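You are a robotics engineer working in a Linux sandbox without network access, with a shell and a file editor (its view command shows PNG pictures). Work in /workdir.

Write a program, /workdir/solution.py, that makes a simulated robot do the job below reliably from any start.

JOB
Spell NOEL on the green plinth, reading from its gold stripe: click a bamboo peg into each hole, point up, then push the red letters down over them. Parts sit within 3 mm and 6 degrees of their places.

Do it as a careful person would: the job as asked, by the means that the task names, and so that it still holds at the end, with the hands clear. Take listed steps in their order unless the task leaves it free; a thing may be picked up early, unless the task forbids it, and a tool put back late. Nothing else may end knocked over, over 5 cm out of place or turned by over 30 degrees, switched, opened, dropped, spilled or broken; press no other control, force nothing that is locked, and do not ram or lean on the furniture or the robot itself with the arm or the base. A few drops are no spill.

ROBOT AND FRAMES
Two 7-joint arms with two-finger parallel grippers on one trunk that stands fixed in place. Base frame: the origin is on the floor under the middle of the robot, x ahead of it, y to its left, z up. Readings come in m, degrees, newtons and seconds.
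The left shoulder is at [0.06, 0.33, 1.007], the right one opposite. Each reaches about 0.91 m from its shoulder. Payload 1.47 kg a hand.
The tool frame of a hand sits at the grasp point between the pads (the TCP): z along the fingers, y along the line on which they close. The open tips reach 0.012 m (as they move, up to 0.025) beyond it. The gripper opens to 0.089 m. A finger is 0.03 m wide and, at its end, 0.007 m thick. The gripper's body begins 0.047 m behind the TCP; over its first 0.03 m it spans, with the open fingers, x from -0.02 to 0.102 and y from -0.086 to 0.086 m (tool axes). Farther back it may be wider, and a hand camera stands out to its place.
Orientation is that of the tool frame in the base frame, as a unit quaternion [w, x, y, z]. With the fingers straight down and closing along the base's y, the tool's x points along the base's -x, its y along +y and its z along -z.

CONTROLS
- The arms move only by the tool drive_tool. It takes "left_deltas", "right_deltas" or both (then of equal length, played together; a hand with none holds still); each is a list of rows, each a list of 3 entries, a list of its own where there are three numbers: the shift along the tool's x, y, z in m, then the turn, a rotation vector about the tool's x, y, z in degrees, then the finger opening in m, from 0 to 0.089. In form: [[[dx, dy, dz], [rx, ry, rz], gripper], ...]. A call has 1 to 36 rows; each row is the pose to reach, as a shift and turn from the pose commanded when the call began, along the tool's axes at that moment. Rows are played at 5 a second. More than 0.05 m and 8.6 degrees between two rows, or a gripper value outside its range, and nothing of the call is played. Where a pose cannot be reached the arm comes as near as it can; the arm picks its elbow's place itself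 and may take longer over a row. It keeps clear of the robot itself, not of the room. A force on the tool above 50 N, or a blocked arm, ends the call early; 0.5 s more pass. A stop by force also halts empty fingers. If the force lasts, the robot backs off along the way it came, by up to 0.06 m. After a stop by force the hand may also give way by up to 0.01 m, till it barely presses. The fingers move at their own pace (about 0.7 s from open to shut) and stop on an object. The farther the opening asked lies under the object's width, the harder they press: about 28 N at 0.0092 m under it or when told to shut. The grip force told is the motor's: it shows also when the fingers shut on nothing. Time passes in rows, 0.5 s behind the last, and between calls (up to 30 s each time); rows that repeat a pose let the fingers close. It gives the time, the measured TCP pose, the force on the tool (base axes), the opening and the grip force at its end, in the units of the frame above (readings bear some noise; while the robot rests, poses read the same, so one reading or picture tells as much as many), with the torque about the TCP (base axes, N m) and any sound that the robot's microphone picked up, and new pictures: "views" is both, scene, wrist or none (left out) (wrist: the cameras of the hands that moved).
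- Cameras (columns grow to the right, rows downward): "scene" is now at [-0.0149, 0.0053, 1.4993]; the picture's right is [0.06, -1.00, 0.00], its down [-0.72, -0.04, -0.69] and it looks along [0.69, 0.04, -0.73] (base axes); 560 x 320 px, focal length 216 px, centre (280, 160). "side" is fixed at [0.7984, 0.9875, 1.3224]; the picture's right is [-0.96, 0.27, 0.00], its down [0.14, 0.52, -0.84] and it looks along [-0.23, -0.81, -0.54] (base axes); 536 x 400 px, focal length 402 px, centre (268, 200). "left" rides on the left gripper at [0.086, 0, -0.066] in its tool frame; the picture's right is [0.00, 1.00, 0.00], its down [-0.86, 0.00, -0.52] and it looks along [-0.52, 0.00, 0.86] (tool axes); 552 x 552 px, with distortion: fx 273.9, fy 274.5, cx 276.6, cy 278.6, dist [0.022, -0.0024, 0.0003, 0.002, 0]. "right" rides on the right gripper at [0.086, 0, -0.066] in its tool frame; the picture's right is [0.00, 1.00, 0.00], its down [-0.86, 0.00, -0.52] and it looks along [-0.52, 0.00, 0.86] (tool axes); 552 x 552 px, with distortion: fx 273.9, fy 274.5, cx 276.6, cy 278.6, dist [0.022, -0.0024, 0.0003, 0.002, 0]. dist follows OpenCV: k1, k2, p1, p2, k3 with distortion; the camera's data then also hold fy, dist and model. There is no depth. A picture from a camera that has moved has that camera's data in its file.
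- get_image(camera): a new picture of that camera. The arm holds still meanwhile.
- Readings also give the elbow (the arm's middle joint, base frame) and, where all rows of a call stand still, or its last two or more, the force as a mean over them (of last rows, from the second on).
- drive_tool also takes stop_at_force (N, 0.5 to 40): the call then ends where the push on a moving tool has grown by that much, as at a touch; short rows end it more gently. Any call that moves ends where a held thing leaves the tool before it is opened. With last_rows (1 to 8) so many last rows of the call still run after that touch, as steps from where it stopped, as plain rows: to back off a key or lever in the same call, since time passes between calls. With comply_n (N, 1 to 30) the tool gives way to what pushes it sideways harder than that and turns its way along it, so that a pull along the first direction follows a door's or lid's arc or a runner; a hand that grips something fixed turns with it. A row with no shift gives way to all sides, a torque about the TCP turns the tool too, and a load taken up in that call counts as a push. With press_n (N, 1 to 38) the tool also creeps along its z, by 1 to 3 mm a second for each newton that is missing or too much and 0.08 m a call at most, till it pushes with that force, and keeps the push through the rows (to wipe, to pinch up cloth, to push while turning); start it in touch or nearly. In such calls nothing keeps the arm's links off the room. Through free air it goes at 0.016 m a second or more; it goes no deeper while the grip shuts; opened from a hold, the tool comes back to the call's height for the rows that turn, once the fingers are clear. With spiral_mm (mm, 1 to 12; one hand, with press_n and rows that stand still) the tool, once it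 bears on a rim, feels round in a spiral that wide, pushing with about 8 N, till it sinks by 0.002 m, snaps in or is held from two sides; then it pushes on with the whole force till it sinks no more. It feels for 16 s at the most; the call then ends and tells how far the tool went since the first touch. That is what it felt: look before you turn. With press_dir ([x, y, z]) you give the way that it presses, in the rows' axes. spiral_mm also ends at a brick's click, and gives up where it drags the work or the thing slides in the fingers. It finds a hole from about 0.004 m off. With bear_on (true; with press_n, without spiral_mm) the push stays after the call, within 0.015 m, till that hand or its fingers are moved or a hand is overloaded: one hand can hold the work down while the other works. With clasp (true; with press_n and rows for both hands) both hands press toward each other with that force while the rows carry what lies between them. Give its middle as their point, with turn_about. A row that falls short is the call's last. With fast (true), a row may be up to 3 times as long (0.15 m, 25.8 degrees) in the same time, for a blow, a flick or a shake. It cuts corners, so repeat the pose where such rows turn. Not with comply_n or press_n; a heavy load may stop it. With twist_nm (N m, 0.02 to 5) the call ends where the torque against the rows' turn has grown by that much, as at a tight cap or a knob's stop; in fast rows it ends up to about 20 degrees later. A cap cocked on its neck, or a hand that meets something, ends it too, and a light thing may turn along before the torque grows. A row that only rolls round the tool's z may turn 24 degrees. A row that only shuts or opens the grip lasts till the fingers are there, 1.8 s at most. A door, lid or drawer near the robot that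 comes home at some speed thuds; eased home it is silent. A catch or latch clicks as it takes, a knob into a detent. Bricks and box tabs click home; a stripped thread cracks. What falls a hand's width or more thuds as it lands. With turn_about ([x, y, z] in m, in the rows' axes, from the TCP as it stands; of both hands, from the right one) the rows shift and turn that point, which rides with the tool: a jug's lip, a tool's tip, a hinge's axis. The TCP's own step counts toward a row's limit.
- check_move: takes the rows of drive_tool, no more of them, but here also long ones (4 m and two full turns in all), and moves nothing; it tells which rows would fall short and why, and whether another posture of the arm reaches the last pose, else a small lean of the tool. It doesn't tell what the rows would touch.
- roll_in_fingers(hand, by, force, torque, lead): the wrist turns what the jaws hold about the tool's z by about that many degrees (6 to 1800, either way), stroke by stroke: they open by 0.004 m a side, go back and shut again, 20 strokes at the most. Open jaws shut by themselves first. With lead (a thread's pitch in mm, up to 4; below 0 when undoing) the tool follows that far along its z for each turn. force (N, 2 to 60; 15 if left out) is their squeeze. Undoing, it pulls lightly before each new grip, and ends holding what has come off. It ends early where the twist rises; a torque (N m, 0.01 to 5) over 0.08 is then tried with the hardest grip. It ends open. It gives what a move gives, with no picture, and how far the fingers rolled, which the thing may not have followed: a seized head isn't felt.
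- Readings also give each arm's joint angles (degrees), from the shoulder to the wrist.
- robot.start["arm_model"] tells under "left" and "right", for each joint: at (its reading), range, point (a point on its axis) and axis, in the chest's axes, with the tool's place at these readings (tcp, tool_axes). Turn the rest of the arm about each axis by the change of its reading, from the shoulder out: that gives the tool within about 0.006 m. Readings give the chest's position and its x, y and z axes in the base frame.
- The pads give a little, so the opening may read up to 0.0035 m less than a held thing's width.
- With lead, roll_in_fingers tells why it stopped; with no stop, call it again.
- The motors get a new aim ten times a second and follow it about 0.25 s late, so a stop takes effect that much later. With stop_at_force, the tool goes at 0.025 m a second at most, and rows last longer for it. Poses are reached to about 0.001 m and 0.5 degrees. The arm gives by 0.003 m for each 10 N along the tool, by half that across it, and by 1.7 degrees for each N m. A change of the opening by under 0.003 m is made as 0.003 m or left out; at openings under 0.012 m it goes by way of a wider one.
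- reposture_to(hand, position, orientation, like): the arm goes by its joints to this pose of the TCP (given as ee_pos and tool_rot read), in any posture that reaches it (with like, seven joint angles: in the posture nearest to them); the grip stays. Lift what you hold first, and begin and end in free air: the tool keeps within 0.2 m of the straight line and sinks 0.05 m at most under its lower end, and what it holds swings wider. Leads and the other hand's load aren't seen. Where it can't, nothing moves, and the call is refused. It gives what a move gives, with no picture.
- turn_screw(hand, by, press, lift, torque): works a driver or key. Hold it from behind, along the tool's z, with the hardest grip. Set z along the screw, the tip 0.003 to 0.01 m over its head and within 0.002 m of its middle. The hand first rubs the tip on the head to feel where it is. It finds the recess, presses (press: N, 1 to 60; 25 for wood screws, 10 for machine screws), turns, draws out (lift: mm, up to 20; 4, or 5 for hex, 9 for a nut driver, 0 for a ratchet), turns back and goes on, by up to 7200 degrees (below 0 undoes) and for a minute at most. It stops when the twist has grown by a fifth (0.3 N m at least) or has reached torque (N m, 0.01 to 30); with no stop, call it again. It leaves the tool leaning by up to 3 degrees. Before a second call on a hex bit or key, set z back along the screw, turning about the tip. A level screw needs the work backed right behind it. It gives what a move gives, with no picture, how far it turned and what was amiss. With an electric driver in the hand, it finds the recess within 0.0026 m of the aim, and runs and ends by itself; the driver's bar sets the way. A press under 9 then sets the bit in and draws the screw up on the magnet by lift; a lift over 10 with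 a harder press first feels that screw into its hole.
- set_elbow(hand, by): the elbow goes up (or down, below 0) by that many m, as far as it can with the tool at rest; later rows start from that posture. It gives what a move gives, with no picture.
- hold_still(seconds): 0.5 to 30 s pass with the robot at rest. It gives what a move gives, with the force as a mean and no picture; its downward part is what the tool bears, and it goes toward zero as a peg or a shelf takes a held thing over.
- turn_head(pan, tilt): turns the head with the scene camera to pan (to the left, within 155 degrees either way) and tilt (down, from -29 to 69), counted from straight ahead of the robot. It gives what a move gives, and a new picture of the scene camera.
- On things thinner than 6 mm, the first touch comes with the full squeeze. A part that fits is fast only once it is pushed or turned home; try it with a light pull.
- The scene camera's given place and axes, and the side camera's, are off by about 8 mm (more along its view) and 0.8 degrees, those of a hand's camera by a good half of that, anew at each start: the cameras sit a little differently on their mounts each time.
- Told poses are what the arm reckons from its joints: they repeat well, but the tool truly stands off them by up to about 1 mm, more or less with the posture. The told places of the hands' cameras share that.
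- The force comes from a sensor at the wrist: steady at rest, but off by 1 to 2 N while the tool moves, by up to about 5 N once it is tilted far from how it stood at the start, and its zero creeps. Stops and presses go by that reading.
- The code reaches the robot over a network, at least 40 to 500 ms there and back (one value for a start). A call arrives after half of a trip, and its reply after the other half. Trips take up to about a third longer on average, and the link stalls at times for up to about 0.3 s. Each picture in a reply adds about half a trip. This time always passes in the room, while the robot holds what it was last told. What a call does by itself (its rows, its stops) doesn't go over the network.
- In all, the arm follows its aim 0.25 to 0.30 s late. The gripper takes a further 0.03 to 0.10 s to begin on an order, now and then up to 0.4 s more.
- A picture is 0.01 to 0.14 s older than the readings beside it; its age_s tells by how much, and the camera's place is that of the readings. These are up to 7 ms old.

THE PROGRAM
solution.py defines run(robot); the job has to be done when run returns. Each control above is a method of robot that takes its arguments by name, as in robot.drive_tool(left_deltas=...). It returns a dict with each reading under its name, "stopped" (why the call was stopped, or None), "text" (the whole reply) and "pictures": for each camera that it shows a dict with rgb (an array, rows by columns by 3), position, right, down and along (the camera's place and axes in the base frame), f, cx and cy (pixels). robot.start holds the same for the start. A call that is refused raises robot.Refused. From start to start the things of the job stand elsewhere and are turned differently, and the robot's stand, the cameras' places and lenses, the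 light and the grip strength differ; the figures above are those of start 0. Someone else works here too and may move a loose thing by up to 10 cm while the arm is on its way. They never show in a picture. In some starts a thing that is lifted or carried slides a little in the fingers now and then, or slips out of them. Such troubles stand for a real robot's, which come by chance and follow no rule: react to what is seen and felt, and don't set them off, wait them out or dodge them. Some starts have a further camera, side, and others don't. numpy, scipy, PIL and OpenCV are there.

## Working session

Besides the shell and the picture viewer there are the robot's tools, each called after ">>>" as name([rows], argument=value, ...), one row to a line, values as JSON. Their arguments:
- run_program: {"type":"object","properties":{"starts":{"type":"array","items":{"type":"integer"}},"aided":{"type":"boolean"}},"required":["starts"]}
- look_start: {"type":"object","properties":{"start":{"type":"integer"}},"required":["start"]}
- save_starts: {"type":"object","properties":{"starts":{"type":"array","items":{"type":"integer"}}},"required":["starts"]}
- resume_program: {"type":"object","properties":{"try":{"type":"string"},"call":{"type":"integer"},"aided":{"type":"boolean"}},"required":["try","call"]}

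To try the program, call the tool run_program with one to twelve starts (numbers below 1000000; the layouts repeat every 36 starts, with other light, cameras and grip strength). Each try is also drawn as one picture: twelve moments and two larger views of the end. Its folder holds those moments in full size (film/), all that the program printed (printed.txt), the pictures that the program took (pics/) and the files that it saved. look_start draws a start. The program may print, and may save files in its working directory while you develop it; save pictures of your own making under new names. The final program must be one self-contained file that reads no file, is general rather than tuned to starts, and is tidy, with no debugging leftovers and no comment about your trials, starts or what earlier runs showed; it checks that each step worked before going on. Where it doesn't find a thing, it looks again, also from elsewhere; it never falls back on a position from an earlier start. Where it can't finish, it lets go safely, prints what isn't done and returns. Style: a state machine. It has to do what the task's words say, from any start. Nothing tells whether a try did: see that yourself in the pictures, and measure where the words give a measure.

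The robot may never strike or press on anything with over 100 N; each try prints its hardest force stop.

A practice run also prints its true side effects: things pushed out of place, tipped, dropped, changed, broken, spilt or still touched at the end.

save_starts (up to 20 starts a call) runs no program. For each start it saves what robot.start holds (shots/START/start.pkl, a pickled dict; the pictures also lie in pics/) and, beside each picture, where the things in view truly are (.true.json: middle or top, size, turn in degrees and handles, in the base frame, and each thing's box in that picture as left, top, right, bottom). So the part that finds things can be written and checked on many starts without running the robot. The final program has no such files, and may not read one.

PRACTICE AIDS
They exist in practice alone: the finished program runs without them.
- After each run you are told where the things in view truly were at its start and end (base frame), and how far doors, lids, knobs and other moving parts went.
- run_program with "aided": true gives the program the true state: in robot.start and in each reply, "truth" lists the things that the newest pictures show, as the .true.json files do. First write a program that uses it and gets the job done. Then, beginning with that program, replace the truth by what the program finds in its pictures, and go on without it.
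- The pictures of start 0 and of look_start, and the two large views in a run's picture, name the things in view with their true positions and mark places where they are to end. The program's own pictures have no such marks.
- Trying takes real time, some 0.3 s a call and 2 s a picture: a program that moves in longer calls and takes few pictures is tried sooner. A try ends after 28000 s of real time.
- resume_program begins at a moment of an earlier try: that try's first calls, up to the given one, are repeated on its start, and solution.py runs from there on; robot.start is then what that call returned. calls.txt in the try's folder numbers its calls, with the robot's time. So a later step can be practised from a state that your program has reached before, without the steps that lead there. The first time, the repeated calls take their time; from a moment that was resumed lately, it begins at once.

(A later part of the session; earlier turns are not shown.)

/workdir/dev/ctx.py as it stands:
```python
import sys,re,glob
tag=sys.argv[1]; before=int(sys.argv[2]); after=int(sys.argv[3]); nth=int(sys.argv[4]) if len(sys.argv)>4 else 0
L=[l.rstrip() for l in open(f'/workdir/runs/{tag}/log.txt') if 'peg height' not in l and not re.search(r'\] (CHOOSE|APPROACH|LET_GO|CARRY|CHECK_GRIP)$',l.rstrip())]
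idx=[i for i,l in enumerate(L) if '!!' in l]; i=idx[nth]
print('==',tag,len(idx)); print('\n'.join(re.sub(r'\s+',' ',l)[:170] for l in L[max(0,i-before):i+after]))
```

```bash
cd /workdir && python dev/ctx.py 021_start0 24 6; python dev/ctx.py 021_start1 16 4
```

```text
== 021_start0 5
266s [165] AIM_PEG
 locate_end [-0.7, 1.5, 0.3] 0.983
 locate_end [-2.2, 0.4, -1.8] 0.952
 locate_hole [-0.8, 0.8, 0.0] 0.960
 aimed err [-1.5, 0.6, -0.2] tilt 0/2
266s [166] ENTER_HOLE
 [168] drive_tool {'stopped': 'row 10 (left hand): the force on the tool changed by as much as was asked; the '}
 off [-0.3, 0.2, 30.6] [0.4, 0.5, 0.1] w 7.9
272s [169] AIM_PEG
 locate_end [-0.9, 0.4, -0.6] 0.984
 locate_end [-2.4, -0.7, -2.7] 0.948
 locate_hole [-0.4, 0.6, 0.0] 0.960
 aimed err [-1.5, 0.3, -0.3] tilt 0/3
272s [170] ENTER_HOLE
 off [-0.9, -0.5, 11.7] [-2.2, 1.7, 6.2] w 7.9
 MOVE peg left 15/-128 > 15/-128 from [21.0, 0.0, 31.7] to [21.0, 0.0, 20.0] lean 0 rows 1
 measure peg misfit 0.066 err [-2.4, -0.3, -3.2] tilt 0/5
281s [177] GRIP
 w 7.9
285s [179] PRESS_PEG
PRESS k1 ---- tilt 15 from 12 went [ 2.7 1.4 -8.5] turn [ 0.1 -0.8 -0.2] F [-1. 1.5 17.3] 3s grip 28.1
 off [2.4, 1.0, 3.9] [-0.6, 2.2, 17.7] w 7.9
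 MOVE peg left 15/-128 > 15/-128 from [21.0, 0.0, 25.0] to [21.0, 0.0, 20.0] lean 0 rows 1
 measure peg misfit 0.729 err [13.6, 6.7, 1.1] tilt 0/90 yaw -66.0
 !! The peg is not where it was.
295s [186] FIND_PEGS
 MOVE peg left 15/-121 > 15/-128 from [40.0, -120.0, 14.0] to [21.0, 0.0, 20.0] lean 0 rows 4
 measure peg misfit 0.599 err [-0.4, -0.0, -0.9] tilt 0/0
 !! The peg is not where it was.
 MOVE peg left 14/126 > 15/118 from [80.0, -120.0, 14.0] to [21.0, 0.0, 20.0] lean 0 rows 4
== 021_start1 7
 aimed err [-0.4, 0.8, -0.6] tilt 0/21
315s [205] ENTER_HOLE
 [207] drive_tool {'stopped': 'row 13 (right hand): the force on the tool changed by as much as was asked; the'}
 off [0.1, 0.4, 30.1] [0.6, 0.3, -0.4] w 7.9
321s [208] AIM_PEG
 locate_end [-0.1, -0.6, -0.0] 0.971
 locate_end [-1.5, -0.4, -2.2] 0.885
 locate_hole [-0.8, -0.4, 0.0] 0.933
 aimed err [0.5, 0.1, -1.8] tilt 0/26
321s [209] ENTER_HOLE
 off [2.6, 0.4, 14.0] [1.2, -1.5, 7.0] w 7.9
 MOVE peg left 30/-144 > 30/156 from [53.0, 0.0, 34.0] to [53.0, 0.0, 20.0] lean 0 rows 48
 measure peg misfit 0.444 err [-13.2, 1.8, 11.1] tilt 0/90 yaw -95.0
 [221] check_move {'all short': 'row 20, 21, 22, 23, 24, 25, 26, 27, 28, 29, 30, 31, 32, 33 (row 20: joint 7 at its end (1 is at the shoulder); short by 0.0 m and 114.0 d
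 MOVE peg left 42/130 > 42/129 from [53.0, 0.0, 34.0] to [53.0, 0.0, 20.0] lean 0 rows 1
 measure peg misfit 0.794 err [-13.2, 1.8, 11.1] tilt 0/90 yaw -95.0
 !! The peg is not where it was.
357s [225] FIND_PEGS
 MOVE peg right 29/144 > 30/130 from [80.0, -120.0, 14.0] to [53.0, 0.0, 20.0] lean 0 rows 4
 measure peg misfit 0.195 err [0.9, -0.6, 0.0] tilt 0/0
```

```bash
cd /workdir && python dev/ctx.py 021_start1 62 1 | grep -v 'locate_hole' | cut -c1-120 | awk '!/ENTER_HOLE|AIM_PEG/' | head -60;  grep -n -E 'aimed|MOVE|off|!!' runs/021_start1/log.txt | sed -n '/53.0, 0.0/,$p' | head -30 | cut -c1-140
```

```text
== 021_start1 7
279s [179] GRIP
 w 7.9
 locate_end [0.5, -0.3, 0.9] 0.979
 locate_end [-0.9, 0.0, -1.4] 0.929
 aimed err [1.0, 1.1, 0.4] tilt 0/1
 [185] drive_tool {'stopped': 'row 10 (right hand): the force on the tool changed by as much as was asked; the'}
 off [-1.1, -0.5, 30.3] [0.6, 0.1, -0.4] w 7.9
 locate_end [-0.6, -1.3, -0.5] 0.983
 locate_end [-1.9, -1.0, -2.7] 0.925
 aimed err [0.0, 1.1, 0.3] tilt 0/3
 [189] drive_tool {'stopped': 'row 11 (right hand): the force on the tool changed by as much as was asked; the'}
 off [0.0, 0.2, 30.0] [0.3, 0.0, -0.3] w 7.9
 locate_end [-0.4, -0.9, -0.3] 0.981
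 locate_end [-1.7, -0.6, -2.6] 0.921
 aimed err [-0.5, -0.1, 0.0] tilt 0/3
 [193] drive_tool {'stopped': 'row 10 (right hand): the force on the tool changed by as much as was asked; the'}
 off [-0.9, 1.0, 30.3] [0.5, 0.1, 0.0] w 7.9
 locate_end [-0.5, -1.1, -0.3] 0.986
 locate_end [-1.9, -0.8, -2.7] 0.927
 aimed err [0.3, 0.4, 0.3] tilt 0/6
 [197] drive_tool {'stopped': 'row 13 (right hand): the force on the tool changed by as much as was asked; the'}
 off [0.4, 0.6, 30.1] [0.5, 0.1, -0.2] w 7.9
 locate_end [-0.8, -0.4, -1.2] 0.980
 locate_end [-2.1, -0.1, -3.4] 0.906
 aimed err [-0.4, 0.9, -0.9] tilt 1/15
 [201] drive_tool {'stopped': 'row 12 (right hand): the force on the tool changed by as much as was asked; the'}
 off [1.0, -0.4, 30.3] [0.7, 0.3, 0.0] w 7.9
 locate_end [-0.4, -0.3, -0.5] 0.979
 locate_end [-1.7, 0.0, -2.7] 0.903
 aimed err [-0.4, 0.8, -0.6] tilt 0/21
 [207] drive_tool {'stopped': 'row 13 (right hand): the force on the tool changed by as much as was asked; the'}
 off [0.1, 0.4, 30.1] [0.6, 0.3, -0.4] w 7.9
 locate_end [-0.1, -0.6, -0.0] 0.971
 locate_end [-1.5, -0.4, -2.2] 0.885
 aimed err [0.5, 0.1, -1.8] tilt 0/26
 off [2.6, 0.4, 14.0] [1.2, -1.5, 7.0] w 7.9
 MOVE peg left 30/-144 > 30/156 from [53.0, 0.0, 34.0] to [53.0, 0.0, 20.0] lean 0 rows 48
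 measure peg misfit 0.444 err [-13.2, 1.8, 11.1] tilt 0/90 yaw -95.0
 [221] check_move {'all short': 'row 20, 21, 22, 23, 24, 25, 26, 27, 28, 29, 30, 31, 32, 33 (row 20: joint 7 at its end 
 MOVE peg left 42/130 > 42/129 from [53.0, 0.0, 34.0] to [53.0, 0.0, 20.0] lean 0 rows 1
 measure peg misfit 0.794 err [-13.2, 1.8, 11.1] tilt 0/90 yaw -95.0
 !! The peg is not where it was.
187:    MOVE peg left 29/-138 > 30/138 from [40.0, -120.0, 14.0] to [53.0, 0.0, 20.0] lean 0 rows 44
192:    MOVE peg left 29/-138 > 30/121 from [40.0, -120.0, 14.0] to [53.0, 0.0, 20.0] lean 0 rows 42
197:    MOVE peg right 29/140 > 30/130 from [40.0, -120.0, 14.0] to [53.0, 0.0, 20.0] lean 0 rows 4
208:    aimed err [1.0, 1.1, 0.4] tilt 0/1
211:    off [-1.1, -0.5, 30.3] [0.6, 0.1, -0.4] w 7.9
216:    aimed err [0.0, 1.1, 0.3] tilt 0/3
219:    off [0.0, 0.2, 30.0] [0.3, 0.0, -0.3] w 7.9
224:    aimed err [-0.5, -0.1, 0.0] tilt 0/3
227:    off [-0.9, 1.0, 30.3] [0.5, 0.1, 0.0] w 7.9
232:    aimed err [0.3, 0.4, 0.3] tilt 0/6
235:    off [0.4, 0.6, 30.1] [0.5, 0.1, -0.2] w 7.9
240:    aimed err [-0.4, 0.9, -0.9] tilt 1/15
243:    off [1.0, -0.4, 30.3] [0.7, 0.3, 0.0] w 7.9
248:    aimed err [-0.4, 0.8, -0.6] tilt 0/21
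251:    off [0.1, 0.4, 30.1] [0.6, 0.3, -0.4] w 7.9
256:    aimed err [0.5, 0.1, -1.8] tilt 0/26
258:    off [2.6, 0.4, 14.0] [1.2, -1.5, 7.0] w 7.9
261:    MOVE peg left 30/-144 > 30/156 from [53.0, 0.0, 34.0] to [53.0, 0.0, 20.0] lean 0 rows 48
266:    MOVE peg left 42/130 > 42/129 from [53.0, 0.0, 34.0] to [53.0, 0.0, 20.0] lean 0 rows 1
269:  !! The peg is not where it was.
273:    MOVE peg right 29/144 > 30/130 from [80.0, -120.0, 14.0] to [53.0, 0.0, 20.0] lean 0 rows 4
284:  !! The peg has turned by 8 degrees in the fingers.
285:    aimed err [-2.7, 0.5, -9.8] tilt 8/0
286:    MOVE peg right 29/131 > 38/110 from [53.8, -0.2, 40.7] to [53.0, 0.0, 20.0] lean 0 rows 4
293:  !! The peg has turned by 7 degrees in the fingers.
294:    aimed err [1.0, -0.8, -1.0] tilt 7/8
295:    MOVE peg right 38/112 > 30/114 from [52.7, 0.3, 59.2] to [53.0, 0.0, 20.0] lean 0 rows 2
302:  !! The peg has turned by 7 degrees in the fingers.
303:    aimed err [-2.1, -0.5, -9.6] tilt 8/1
304:    MOVE peg right 30/115 > 38/-148 from [53.8, -0.5, 41.0] to [53.0, 0.0, 20.0] lean 0 rows 44
```

```bash
cd /workdir; wc -l src/*.py; cat src/j_job.py
```

```text
   171 src/a_geometry.py
   208 src/b_arm.py
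   142 src/c_view.py
   106 src/d_plinth.py
   130 src/e_solids.py
   310 src/f_things.py
   138 src/g_room.py
   264 src/h_plans.py
   240 src/i_scene.py
   597 src/j_job.py
  2306 total
# ---------------------------------------------------------------------------- the job

State = enum.Enum('State', """FIND_PLINTH SURVEY CHOOSE FIND_LETTERS CHECK_ENDS FIND_PEGS APPROACH GRIP CARRY
                              CHECK_GRIP AIM_PEG ENTER_HOLE PRESS_PEG PUSH_LETTER SET_DOWN LET_GO
                              INSPECT_PEGS INSPECT_SIGN RECOVER PUT_AWAY FINISH DONE""")


class Job:
    """The state machine: each state is the method of its name, and gives the next state."""

    MOST_TROUBLES, MOST_MOVES, MOST_SEARCHES = 25, 60, 12
    ENTRY_FORCE = 8
    FEELING = [(0, 0), (0, 0), (1.2, 0), (-1.2, 0), (0.6, 1), (-0.6, -1), (-0.6, 1), (0.6, -1),    # mm ahead and aside
               (2.4, 0), (-2.4, 0), (1.8, 1), (-1.8, -1), (-1.8, 1), (1.8, -1), (3.6, 0), (-3.6, 0)]

    def __init__(self, robot):
        self.robot, self.readings = robot, dict(robot.start)
        self.arms = [Arm(robot, self.readings, side) for side in ('left', 'right')]
        self.scene = Scene(self.arms)
        self.eyes = Eyes(robot, self.readings, self.scene)
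        self.thing = self.move = None           # what is being moved, and how
        self.holding = self.pegs_inspected = False
        self.unsure_ends = set()                # letters that may be the other way up
        self.tries = collections.Counter()

    def run(self):
        state = State.FIND_PLINTH
        while state is not State.DONE:
            try:
                state = getattr(self, state.name.lower())()
            except (Trouble, self.robot.Refused) as trouble:
                print(f'{state.name}: {trouble}')
                state = State.RECOVER if self.may_try('trouble', self.MOST_TROUBLES) else State.FINISH

    def may_try(self, what, limit):
        self.tries[what] += 1
        return self.tries[what] <= limit

    def may_repeat(self, what, limit):
        """The same, counted anew for each move."""
        return self.may_try((self.tries['move'], what), limit)

    # ------------------------------------------------------------------------ looking

    def find_plinth(self):
        """Find the plinth roughly: in the first pictures, else with the hands aside and the head turned."""
        if not self.may_try(State.FIND_PLINTH, 5):
            return State.FINISH
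        pictures = self.robot.start['pictures']
        if self.tries[State.FIND_PLINTH] > 1:
            for arm in self.arms:
                self.eyes.park(arm)
            pan = (0, 25, -25, 0)[self.tries[State.FIND_PLINTH] - 2]
            self.readings.update(self.robot.turn_head(pan=pan, tilt=45))
            views = [View(self.readings['pictures']['scene'], self.arms), *map(self.eyes.picture, self.arms)]
        else:
            views = [View(pictures['scene'], self.arms), *(View(pictures[a.side], self.arms, a) for a in self.arms)]
        plinth = spot_plinth(views)
        if plinth is None:
            return State.FIND_PLINTH
        self.scene.set_plinth(plinth)
        return State.SURVEY

    def survey(self):
        """Look all over the table with both hands; the holes give the plinth's pose and the cameras' mounts."""
        scene, eyes, sightings = self.scene, self.eyes, []
        eyes.views = []
        for arm in self.arms:
            for aside, *aim in ((0, -45, 45, 0.32, 0), (0, 0, 70, 0.24, -70), (0, 20, 70, 0.24, -170),
                                (0, 50, 45, 0.32, -170), (0.3, 40, 40, 0.32), (0.31, -40, 40, 0.32)):
                view = eyes.look(arm, apply(scene.plinth, [-arm.outward * aside, -0.04, 0]), *aim)
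                match = view and match_holes(view, scene.plinth)
                if match:
                    sightings.append((view, *match[:2]))
                    if len(sightings) == 1:
                        scene.set_plinth(match[2])
            if sum(view.carrier is arm for view, _, _ in sightings) < 2:
                print(f'The {arm.side} camera does not find the holes.')
                return State.FIND_PLINTH
        plinth, residual = calibrate(sightings, scene.plinth, self.arms)
        if residual > 0.4:
            print('The sightings of the holes do not agree.')
            return State.FIND_PLINTH
        for view in eyes.views:
            view.recalibrated()
        scene.set_plinth(plinth)
        scene.clutter = Relief(0.0).plus([find_clutter(eyes.views, plinth)])
        self.spot_standing_pegs(eyes.views)
        return State.CHOOSE

    def spot_standing_pegs(self, views):
        """Add the pegs that the views show in the rack or in the plinth's holes."""
        scene = self.scene
        for peg in [*(Peg(pose(slot + Z * RACK_SHOWING), slot[2]) for slot in apply(scene.plinth, RACK_HOLES)),
                    *(Peg(scene.in_hole(hole, 0.01), scene.top, hole) for hole in scene.open_holes)]:
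            if len(scene.pegs) < len(HOLES) and all(apart(peg.frame, other.frame)[0] > 0.01 for other in scene.pegs):
                evidence = scene.evidence(views, peg)
                frame = evidence.refine(peg, peg.frame, UPRIGHT)
                if evidence.fits(peg, frame, 0.35):
                    scene.pegs.append(peg)
                    if peg.hole is not None:
                        peg.frame = frame

    def look_around(self, target, distance, round_):
        """Three pictures of a place; each round takes them from other sides."""
        arm, self.eyes.views = self.eyes.nearer_arm(target), self.eyes.views[-3:]
        for heading, pitch in ((-60, 40), (0, 70), (60, 40)) if round_ % 2 else ((-100, 55), (0, 35), (100, 55)):
            self.eyes.look(arm, target, heading, pitch, distance)

    def sweep(self, round_):
        """A place to search: the middle of the board first, then farther out on both sides."""
        return apply(self.scene.plinth, [(0, -0.3, 0.3, -0.5, 0.5)[round_ % 5], -0.05, BOARD])

    def find_letters(self):
        """Find the lost letters in the pictures at hand, or take more."""
        scene, middle = self.scene, self.scene.plinth[:3, 3]
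        sure, doubtful = {}, {}
        if len(self.eyes.views) >= 3:
            sure, doubtful = find_letters(self.eyes.views, list(scene.lost), scene.things(Shape),
                                          middle + [-0.25, -0.65, TABLE], middle + [0.28, 0.65, 0.14], scene.top)
        for shape, frame in sure.items():
            scene.put(shape, frame)
            self.tries[shape, 'search'] = 0
            if len(shape.look_alikes) > 1 and not self.settle_ends(shape, self.eyes.views):
                if abs(frame[2, 2]) > 0.9:
                    scene.put(shape, max(frame @ shape.look_alikes, key=lambda turned: turned[2, 2]))
                else:
                    self.unsure_ends.add(shape)
        for shape, last_seen in list(scene.lost.items())[:1]:
            if not self.may_try((shape, 'search'), self.MOST_SEARCHES):
                print(f'The {shape.name} cannot be found.')
                del scene.lost[shape]
                break
            round_ = self.tries[shape, 'search']
            if shape in doubtful and round_ % 3:
                self.look_around(doubtful[shape][:3, 3], 0.24, round_)
            else:
                self.look_around(last_seen if round_ == 1 and last_seen is not None else self.sweep(round_), 0.3, round_)
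        return State.CHOOSE

    def settle_ends(self, shape, views):
        """Turn a letter's pose the way round in which its holes are at its foot; False if no end was seen."""
        ways = self.scene.letters[shape] @ shape.look_alikes[:2]
        lead, others = 0.0, self.scene.things(Shape, shape)
        for view, (sign, frame) in itertools.product(views, zip((1, -1), ways)):
            contrast = hole_contrast(view, shape, frame, others)
            lead += 0 if contrast is None else sign * (contrast - 0.3)
        if abs(lead) > 0.1:
            self.scene.put(shape, ways[int(lead < 0)])
        return abs(lead) > 0.1

    def check_ends(self):
        """Look at the ends of a letter that reads the same both ways up."""
        shape = self.unsure_ends.pop()
        if shape not in self.scene.letters:
            return State.CHOOSE
        ways = self.scene.letters[shape] @ shape.look_alikes[:2]
        arm, views = self.eyes.nearer_arm(ways[0, :3, 3]), []
        ways = sorted(ways, key=lambda frame: -frame[:3, 2] @ unit(frame[:3, 3] - arm.model.shoulder))
        for (turn, distance), frame in itertools.product(((0, 0.17), (25, 0.14), (-25, 0.2)), ways):
            end = apply(frame, -Z * LETTER_SIZE[2] / 2)
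            pitch = max(slant_of(frame[:3, 2]) - 90, 30)
            if self.eyes.go_to_view(arm, end, heading_of(frame[:3, 2]) + turn, pitch, distance):
                views.append(self.eyes.picture(arm))
                if not self.measure(shape, views[-1:], AT_REST) or self.settle_ends(shape, views):
                    break
        return State.CHOOSE

    def measure(self, thing, views, hold):
        """Bring a thing's pose up to date; if the views show that it has gone, it is lost."""
        evidence = self.scene.evidence(views, thing)
        frame = evidence.refine(thing, self.scene.frame_of(thing), hold)
        misfit = evidence.misfit(thing, frame)
        if misfit is not None and misfit > thing.tolerance:
            print(f'The {thing.name} is not where it was.')
            self.scene.lose(thing)
            self.eyes.views = list(views)
            return False
        if misfit is not None:
            self.scene.put(thing, frame)
        return True

    def letters_stay(self, views):
        """Whether all letters that the views show are still about where they were."""
        for shape, frame in self.scene.things(Shape, self.thing):
            misfit = self.scene.evidence(views, shape).misfit(shape, frame)
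            if misfit is not None and misfit > 0.4:
                print(f'The {shape.name} has been moved.')
                self.scene.lose(shape)
                self.eyes.views = list(views)
        return not self.scene.lost

    def find_pegs(self):
        """Find the lost pegs in the pictures at hand, or take more: near ones where something shows."""
        scene, views, leads = self.scene, self.eyes.views[-6:], []
        if len(views) >= 3:
            self.spot_standing_pegs(views)
            found, leads = find_pegs(views, scene.pegs, scene.plinth)
            found = [peg for peg in found if self.may_try(tuple(peg.frame[:3, 3].round(2)), 4)]
            scene.pegs += found[:len(HOLES) - len(scene.pegs)]
        if len(scene.pegs) == len(HOLES):
            self.tries[State.FIND_PEGS] = 0
        elif self.may_try(State.FIND_PEGS, self.MOST_SEARCHES):
            round_ = self.tries[State.FIND_PEGS]
            lead = next((lead for lead in leads if self.may_repeat(tuple(lead.round(2)), 2)), None)
            if lead is not None:
                self.look_around(lead, 0.15, round_)
            elif round_ == 1 and scene.peg_last_seen is not None:
                self.look_around(scene.peg_last_seen * [1, 1, 0] + Z * scene.top, 0.22, round_)
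            else:
                self.look_around(self.sweep(round_), 0.26, round_)
        return State.CHOOSE

    def inspect_pegs(self):
        """See from two sides that each peg stands in its hole, and all the way down."""
        scene = self.scene
        views = [view for arm in self.arms
                 if (view := self.eyes.look(arm, apply(scene.plinth, [-0.07 * arm.outward, 0, 0.01]), -5, 30, 0.25))]
        covered = [hole for shape in scene.seated for hole in shape.holes]
        self.pegs_inspected = True
        for peg in [peg for peg in scene.pegs if peg.hole not in covered]:
            if self.measure(peg, views, UPRIGHT) and peg.showing > PEG_LENGTH - HOLE_DEPTH + 2.5 * MM:
                print(f'The peg in hole {peg.hole + 1} stands proud.')
                peg.home = not self.may_try(('proud', peg.hole), 2)
        self.letters_stay(views)
        return State.CHOOSE

    def is_seated(self, shape):
        step = min(inverse(np.array(self.scene.seats(shape))) @ self.scene.letters[shape],
                   key=lambda step: np.linalg.norm(turn_of(step)))
        return (np.abs(step[:3, 3]) < [0.006, 0.006, 0.0035]).all() and np.linalg.norm(turn_of(step)) < 6

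    def inspect_sign(self):
        """See from two sides that each letter sits in its place."""
        scene, target = self.scene, apply(self.scene.plinth, Z * 0.05)
        views = [view for arm in self.arms if (view := self.eyes.look(arm, target, -10, 25, 0.3))]
        seated = set(scene.seated)
        for shape in seated:
            if self.measure(shape, views, ANYHOW) and not self.is_seated(shape):
                print(f'The {shape.name} does not sit right.')
                scene.seated.remove(shape)
        return State.FINISH if scene.seated == seated else State.CHOOSE

    # ------------------------------------------------------------------------ deciding

    def choose(self):
        """What is unknown comes first, then the pegs, then the letters."""
        scene = self.scene
        self.thing = self.move = None
        if scene.lost:
            return State.FIND_LETTERS
        if self.unsure_ends:
            return State.CHECK_ENDS
        if len(scene.pegs) < len(HOLES) and self.tries[State.FIND_PEGS] <= self.MOST_SEARCHES:
            return State.FIND_PEGS
        if not all(peg.home for peg in scene.pegs):
            plans = itertools.chain(self.peg_plans(), self.clearing_plans())
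        elif scene.open_holes:
            return State.FINISH
        elif not self.pegs_inspected:
            return State.INSPECT_PEGS
        elif scene.seated != set(scene.letters):
            plans = self.letter_plans()
        else:
            return State.INSPECT_SIGN
        self.thing, self.move = next((plan for plan in plans if plan[1]), (None, None))
        return State.APPROACH if self.move and self.may_try('move', self.MOST_MOVES) else State.FINISH

    def peg_plans(self):
        """Loose pegs go to the open holes in the same order along the plinth, or else to any of them."""
        scene = self.scene
        for peg in scene.pegs:
            if peg.hole is not None and not peg.home:
                yield peg, scene.plan_peg(peg, [peg.hole])[1]
        loose = sorted((peg for peg in scene.pegs if peg.hole is None), key=lambda peg: scene.local(peg.frame[:3, 3])[0])
        for peg, hole in zip(loose, scene.open_holes):
            yield peg, scene.plan_peg(peg, [hole])[1]
        for peg in loose:
            yield peg, scene.plan_peg(peg, scene.open_holes)[1]

    def clearing_plans(self):
        """Letters that are in the way of the pegs go farther off, the nearest first."""
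        scene = self.scene
        wanted = [peg.frame[:3, 3] for peg in scene.pegs if not peg.home]
< truncated lines 297-324 >
....open_holes if hole == self.move.target.hole]
            move = scene.plan_peg(thing, wanted, held)[1] or scene.plan_peg(thing, scene.open_holes, held)[1]
        else:
            move = self.pegs_inspected and scene.plan_letter(thing, True, held)[1] or scene.plan_aside(thing, held)[1]
        if not move:
            print(f'There is no way on with the {thing.name} as it sits in the fingers.')
            return State.PUT_AWAY
        self.move = move
        self.eyes.post_observer(move)
        return State.CARRY

    # ------------------------------------------------------------------------ moving things

    def blame(self, tool):
        self.scene.blamed.append((self.move.arm, tool))

    def approach(self):
        """Bring the open hand before the thing, and see that the thing is still there."""
        scene, move, arm, thing = self.scene, self.move, self.move.arm, self.thing
        self.eyes.post_observer(move)
        arm.open_to(move.grasp.opening)
        try:
            travel(arm, move.ready, scene.relief(), move.trail[0])
        except Trouble:
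            self.blame(move.pick)
            raise
        views = [self.eyes.picture(arm)]
        if not self.letters_stay(views):
            return State.CHOOSE
        before = scene.frame_of(thing)
        hold = AT_REST if isinstance(thing, Shape) or thing.rim is None else FAST
        if not self.measure(thing, views, hold):
            return State.CHOOSE
        distance, angle = apart(before, scene.frame_of(thing))
        if distance > 6 * MM or angle > 6:
            return State.CHOOSE
        move.source = replace(move.source, frame=scene.frame_of(thing) @ inverse(before) @ move.source.frame)
        if not arm.can_follow(move.path):
            self.blame(move.drop)
            return State.CHOOSE
        return State.GRIP

    def grip(self):
        """Reach around the thing and shut the fingers."""
        move, arm = self.move, self.move.arm
        self.eyes.views = []
        try:
            if isinstance(self.thing, Peg) and not self.thing.standing:
                arm.move(glide_through([arm.commanded, move.ready, raised(move.pick, 3 * MM)], 0.01), stop_at_force=6)
                arm.touch_down(raised(move.pick, -2 * MM), 2)
            else:
                arm.move(glide_through([arm.commanded, move.ready, move.pick], 0.01), stop_at_force=6)
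            arm.open_to(0.0)
            if not self.has_hold():
                raise Trouble(f'the fingers shut to {arm.width / MM:.0f} mm')
        except Trouble:
            self.blame(move.pick)
            arm.open_to(move.grasp.opening)
            arm.move_to(backed(arm.commanded, move.grasp.run_up))
            self.scene.lose(self.thing)
            raise
        self.holding = True
        if isinstance(self.thing, Peg) and self.thing.hole is not None:
            return State.PRESS_PEG
        return State.CARRY

    def has_hold(self):
        grasp = self.move.grasp
        return 0.6 * grasp.width < self.move.arm.width < grasp.span + 2 * MM

    def carry(self):
        """Take the thing to where it is checked before it is put in its place."""
        move = self.move
        if isinstance(self.thing, Peg):
            self.thing.rim = None
        move.arm.move([*glide_through(move.way_out, 0.01), *move.carry])
        return State.CHECK_GRIP

    def measure_slip(self, views):
        """How the held thing has slid and turned between the pads, as a pose in the tool's frame."""
        arm, grasp, thing = self.move.arm, self.move.grasp, self.thing
        evidence, tool = self.scene.evidence(views, thing), arm.tool
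        held = np.diag([1, min(arm.width / grasp.span, 1), 1, 1]) @ inverse(grasp.tool)
        hold = stiffness((0.02, MM, 0.02), (0.7, 25, 0.7), tool[:3, :3])
        frame = evidence.refine(thing, tool @ held, hold)
        if not evidence.fits(thing, frame, thing.tolerance / 2):
            pivot = pose(Z * (finger_reach(arm.width) - 0.012))
            slips = [pivot @ pose(np.array([x, 0, z]) * MM, rot(Y, angle)) @ inverse(pivot)
                     for angle in (0, -20, 20, -45, 45, -80, 80) for x, z in ((0, 0), (0, 18), (18, 0), (-18, 0))]
            frame = evidence.best(thing, [frame, *(tool @ slips @ held)], hold)
        if not evidence.fits(thing, frame, thing.tolerance):
            print(f'The {thing.name} in the hand is not seen well.')
            return np.eye(4)
        slip = inverse(tool) @ frame @ inverse(held)
        return pose(slip[:3, 3] * [1, 0, 1], rot(Y, turn_of(slip)[1]))

    def present_grasp(self):
        """The grasp as it is now: the planned one, unless a letter has slid enough to matter."""
        arm, grasp, thing = self.move.arm, self.move.grasp, self.thing
        if not self.has_hold():
            raise Trouble(f'the {thing.name} has left the fingers')
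        if isinstance(thing, Peg):
            return grasp
        tool = grasp.tool @ inverse(self.measure_slip([self.eyes.picture(each) for each in self.arms]))
        self.eyes.views = []
        moved = np.linalg.norm(apply(inverse(tool), thing.foot) - apply(inverse(grasp.tool), thing.foot))
        if moved < 6 * MM and apart(tool, grasp.tool)[1] < 5:
            return grasp
        print(f'The {thing.name} has moved by {moved / MM:.0f} mm in the fingers.')
        return replace(grasp, tool=tool)

    def check_grip(self):
        """See how the thing sits in the fingers, and plan anew if it has slid."""
        move, grasp = self.move, self.present_grasp()
        if (grasp is not move.grasp or not move.arm.is_at(move.way_in[0], 6 * MM)) and self.may_repeat('replan', 5):
            return self.replan_in_hand(grasp)
        if move.target.hole is not None:
            return State.AIM_PEG
        return State.PUSH_LETTER if move.target.home else State.SET_DOWN

    def aim_peg(self):
        """See the peg's foot and its hole in one picture, and correct the grasp by what is amiss.

        Along the line of sight the picture tells nothing; there the foot's height does, once it has been felt.
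        """
        move, arm, peg = self.move, self.move.arm, self.thing
        view, frame = self.eyes.picture(arm), arm.tool @ inverse(move.grasp.tool)
        self.eyes.views = []
        foot, hole = apply(frame, peg.foot), apply(self.scene.plinth, HOLES[move.target.hole])
        sight = unit(foot - view.camera[:3, 3])
        if slant_of(-sight) < 32:
            return State.ENTER_HOLE
        (seen_foot, as_foot), (_, as_point) = (locate_end(view, foot, frame[:3, 2], end, 0.012) for end in (FOOT, POINT))
        seen_hole, as_hole = locate_hole(view, hole)
        if max(as_foot, as_point) < 0.85:
            print('The peg has slid far in the fingers.')
            return State.PUT_AWAY
        if not peg.ends_sure and as_point > as_foot + 0.01:
            print('The peg is held point down.')
            turned = pose(peg.foot, rot(Y, 180)) @ move.grasp.tool
            return self.replan_in_hand(replace(move.grasp, tool=turned, seats=False))
        amiss = seen_foot - foot - (seen_hole - hole) * (as_hole > 0.8)
        across = np.eye(3) - np.outer(sight, sight)
        spread = np.diag([9, 9, 0.25] if self.tries[self.tries['move'], 'enter'] else [1, 1, 1])
        shift = spread @ across @ np.linalg.solve(across @ spread @ across + 0.1 * np.eye(3), across @ amiss)
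        swing = np.cross(shift, Z) @ arm.tool[:3, 1]
        swing = math.degrees((swing - np.clip(swing, -1.5 * MM, 1.5 * MM)) / 0.027)
        frame = pose(foot + shift, rot(arm.tool[:3, 1], swing)) @ pose(-foot) @ frame
        move.grasp = replace(move.grasp, tool=inverse(frame) @ arm.tool)
        if abs(swing) > 4 and self.may_repeat('replan', 5):
            print(f'The peg has turned by {abs(swing):.0f} degrees in the fingers.')
            return self.replan_in_hand(move.grasp)
        return State.ENTER_HOLE

    def enter_hole(self):
        """Lower the peg gently; where it meets the plinth's top, aim again and try a little aside."""
        move, arm, peg, scene = self.move, self.move.arm, self.thing, self.scene
        misses = self.tries[self.tries['move'], 'enter']
        ahead, aside = self.FEELING[misses]
        sideways = arm.commanded[:3, 1]
        allowed = PEG_LENGTH + scene.top - move.target.frame[2, 3]
        rim = pose((ahead * np.cross(sideways, Z) + aside * sideways) * MM + allowed * Z) @ move.drop
        arm.move_to(raised(rim, 3 * MM), step=0.005)
        lag = (arm.commanded - arm.tool)[:3, 3] * [1, 1, 0]
        arm.touch_down(pose(lag - Z * min(allowed, 0.011)) @ rim, self.ENTRY_FORCE)
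        depth = rim[2, 3] - arm.tool[2, 3]
        if depth > 3.5 * MM:
            peg.hole, peg.rim, peg.frame = move.target.hole, scene.top, scene.in_hole(move.target.hole, depth)
            return State.PRESS_PEG if move.target.home and depth > 8 * MM else State.LET_GO
        if depth < 0 or not misses:
            move.grasp = replace(move.grasp, tool=raised(move.grasp.tool, -depth))
        arm.move_to(move.way_in[0], step=0.005)
        if self.may_repeat('enter', len(self.FEELING) - 1):
            return State.AIM_PEG
        print('The peg does not go into its hole.')
        return State.PUT_AWAY

    def press_peg(self):
        """Press a peg that stands in its hole until it clicks; if it slides in the fingers, it is gripped anew."""
        arm, peg = self.move.arm, self.thing
        reply = arm.drive([arm.commanded] * 16, press_n=20, spiral_mm=4, press_dir=(-arm.commanded[2, :3]).tolist())
        peg.clicked |= 'snap' in str(reply.get('heard'))
        peg.home = peg.clicked or not self.may_try(('press', peg.hole), 4)
        depth = self.scene.top - apply(arm.tool @ inverse(self.move.grasp.tool), peg.foot)[2]
        peg.frame = self.scene.in_hole(peg.hole, HOLE_DEPTH if peg.home else min(depth, 0.014))
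        self.pegs_inspected = False
        return State.LET_GO

    def push_letter(self):
        """Push the letter down over its pegs, until it meets the plinth; a mere jolt doesn't end the push."""
        move, arm, shape = self.move, self.move.arm, self.thing
        if len(move.way_in) > 2:
            arm.move(glide_through(move.way_in[:-1], 0.02))
        for _ in range(4):
            arm.drive(glide(arm.commanded, raised(move.drop, -3 * MM), step=0.004), touching=True, stop_at_force=12)
            short = arm.tool[2, 3] - move.drop[2, 3]
            if short < 4 * MM or arm.read('contact_force')[2] > 18:
                break
        if short > 0.011:
            print(f'The {shape.name} does not go down over its pegs.')
            self.blame(move.drop)
            arm.move(glide_through([arm.commanded, *move.way_in[-2::-1]], 0.01))
            if not self.may_try((shape, 'push'), 1):
                self.tries[shape, 'push'], self.pegs_inspected = 0, False
                self.unsure_ends.update([shape] * (len(shape.look_alikes) > 1))
            return self.replan_in_hand(self.present_grasp())
        self.scene.put(shape, min(self.scene.seats(shape), key=lambda seat: apart(seat, move.target.frame)[1]))
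        return State.LET_GO

    def set_down(self):
        """Lower the thing until it rests on the board."""
        move = self.move
        move.arm.drive(glide(move.arm.commanded, raised(move.drop, -MM), step=0.004), touching=True, stop_at_force=4)
        self.scene.put(self.thing, move.target.frame)
        return State.LET_GO

    def let_go(self):
        """Open, draw back, and see how the thing has come to rest."""
        move, arm, thing = self.move, self.move.arm, self.thing
        arm.open_to(move.grasp.opening)
        self.holding = False
        arm.move_to(backed(arm.commanded, move.grasp.run_up), step=0.015)
        if isinstance(thing, Shape):
            views = [self.eyes.picture(each) for each in self.arms]
            if self.measure(thing, views, ANYHOW if move.target.home else AT_REST) and self.is_seated(thing):
                self.scene.seated.add(thing)
            self.letters_stay(views)
        elif thing.hole is None:
            self.measure(thing, [self.eyes.picture(arm)], AT_REST)
        return State.CHOOSE

    # ------------------------------------------------------------------------ when things go wrong

    def recover(self):
        """Go on with what is still in the hand; what has left it has to be found again."""
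        if not self.holding:
            return State.CHOOSE
        if self.has_hold() and self.may_repeat('recover', 3):
            return self.replan_in_hand(self.present_grasp())
        return State.PUT_AWAY

    def put_away(self):
        """Take what is in the hand to a free part of the board, and let go of it there."""
        scene, arm, grasp = self.scene, self.move.arm, self.move.grasp
        if self.has_hold() and self.may_repeat('put away', 1):
            body = np.vstack([hand_points(round(arm.width, 3)), apply(inverse(grasp.tool), self.thing.sparse)])
            relief = scene.relief(self.thing)
            for spot in scene.free_spots(self.thing):
                goal = pose(spot - Z * (body @ arm.commanded[2, :3]).min() + Z * 0.02, arm.commanded[:3, :3])
                path = next(routes(arm, arm.commanded, goal, body, relief), None)
                if path is not None and len(arm.model.follow(arm.posture, [*path, raised(goal, -0.03)])):
                    arm.move(path)
                    break
        self.empty_hand()
        return State.CHOOSE

    def empty_hand(self):
        """Lower what is in the hand until it touches something, and let go there."""
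        if self.holding:
            arm, grasp = self.move.arm, self.move.grasp
            self.holding = False
            self.scene.put(self.thing, arm.tool @ inverse(grasp.tool))
            self.scene.lose(self.thing)
            self.eyes.views = []
            if self.has_hold():
                floor = raised(arm.commanded, self.scene.top + TABLE - arm.commanded[2, 3])
                arm.drive(glide(arm.commanded, floor, step=0.005), touching=True, stop_at_force=3)
                arm.open_to(grasp.opening)
                arm.move_to(backed(arm.commanded, grasp.run_up))

    def finish(self):
        """Take the hands clear, and tell what isn't done."""
        for step in (self.empty_hand, *(functools.partial(self.eyes.park, arm) for arm in self.arms)):
            try:
                step()
            except (Trouble, self.robot.Refused) as trouble:
                print(f'FINISH: {trouble}')
        filled = [peg.hole for peg in self.scene.pegs if peg.clicked]
        undone = [f'no peg is clicked into hole {hole + 1}' for hole in range(len(HOLES)) if hole not in filled]
        undone += [f'the {shape.name} is not on its pegs' for shape in LETTERS if shape not in self.scene.seated]
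        print('Not done: ' + '; '.join(undone) + '.' if undone else 'NOEL stands on its pegs.')
        return State.DONE


def run(robot):
    Job(robot).run()
```

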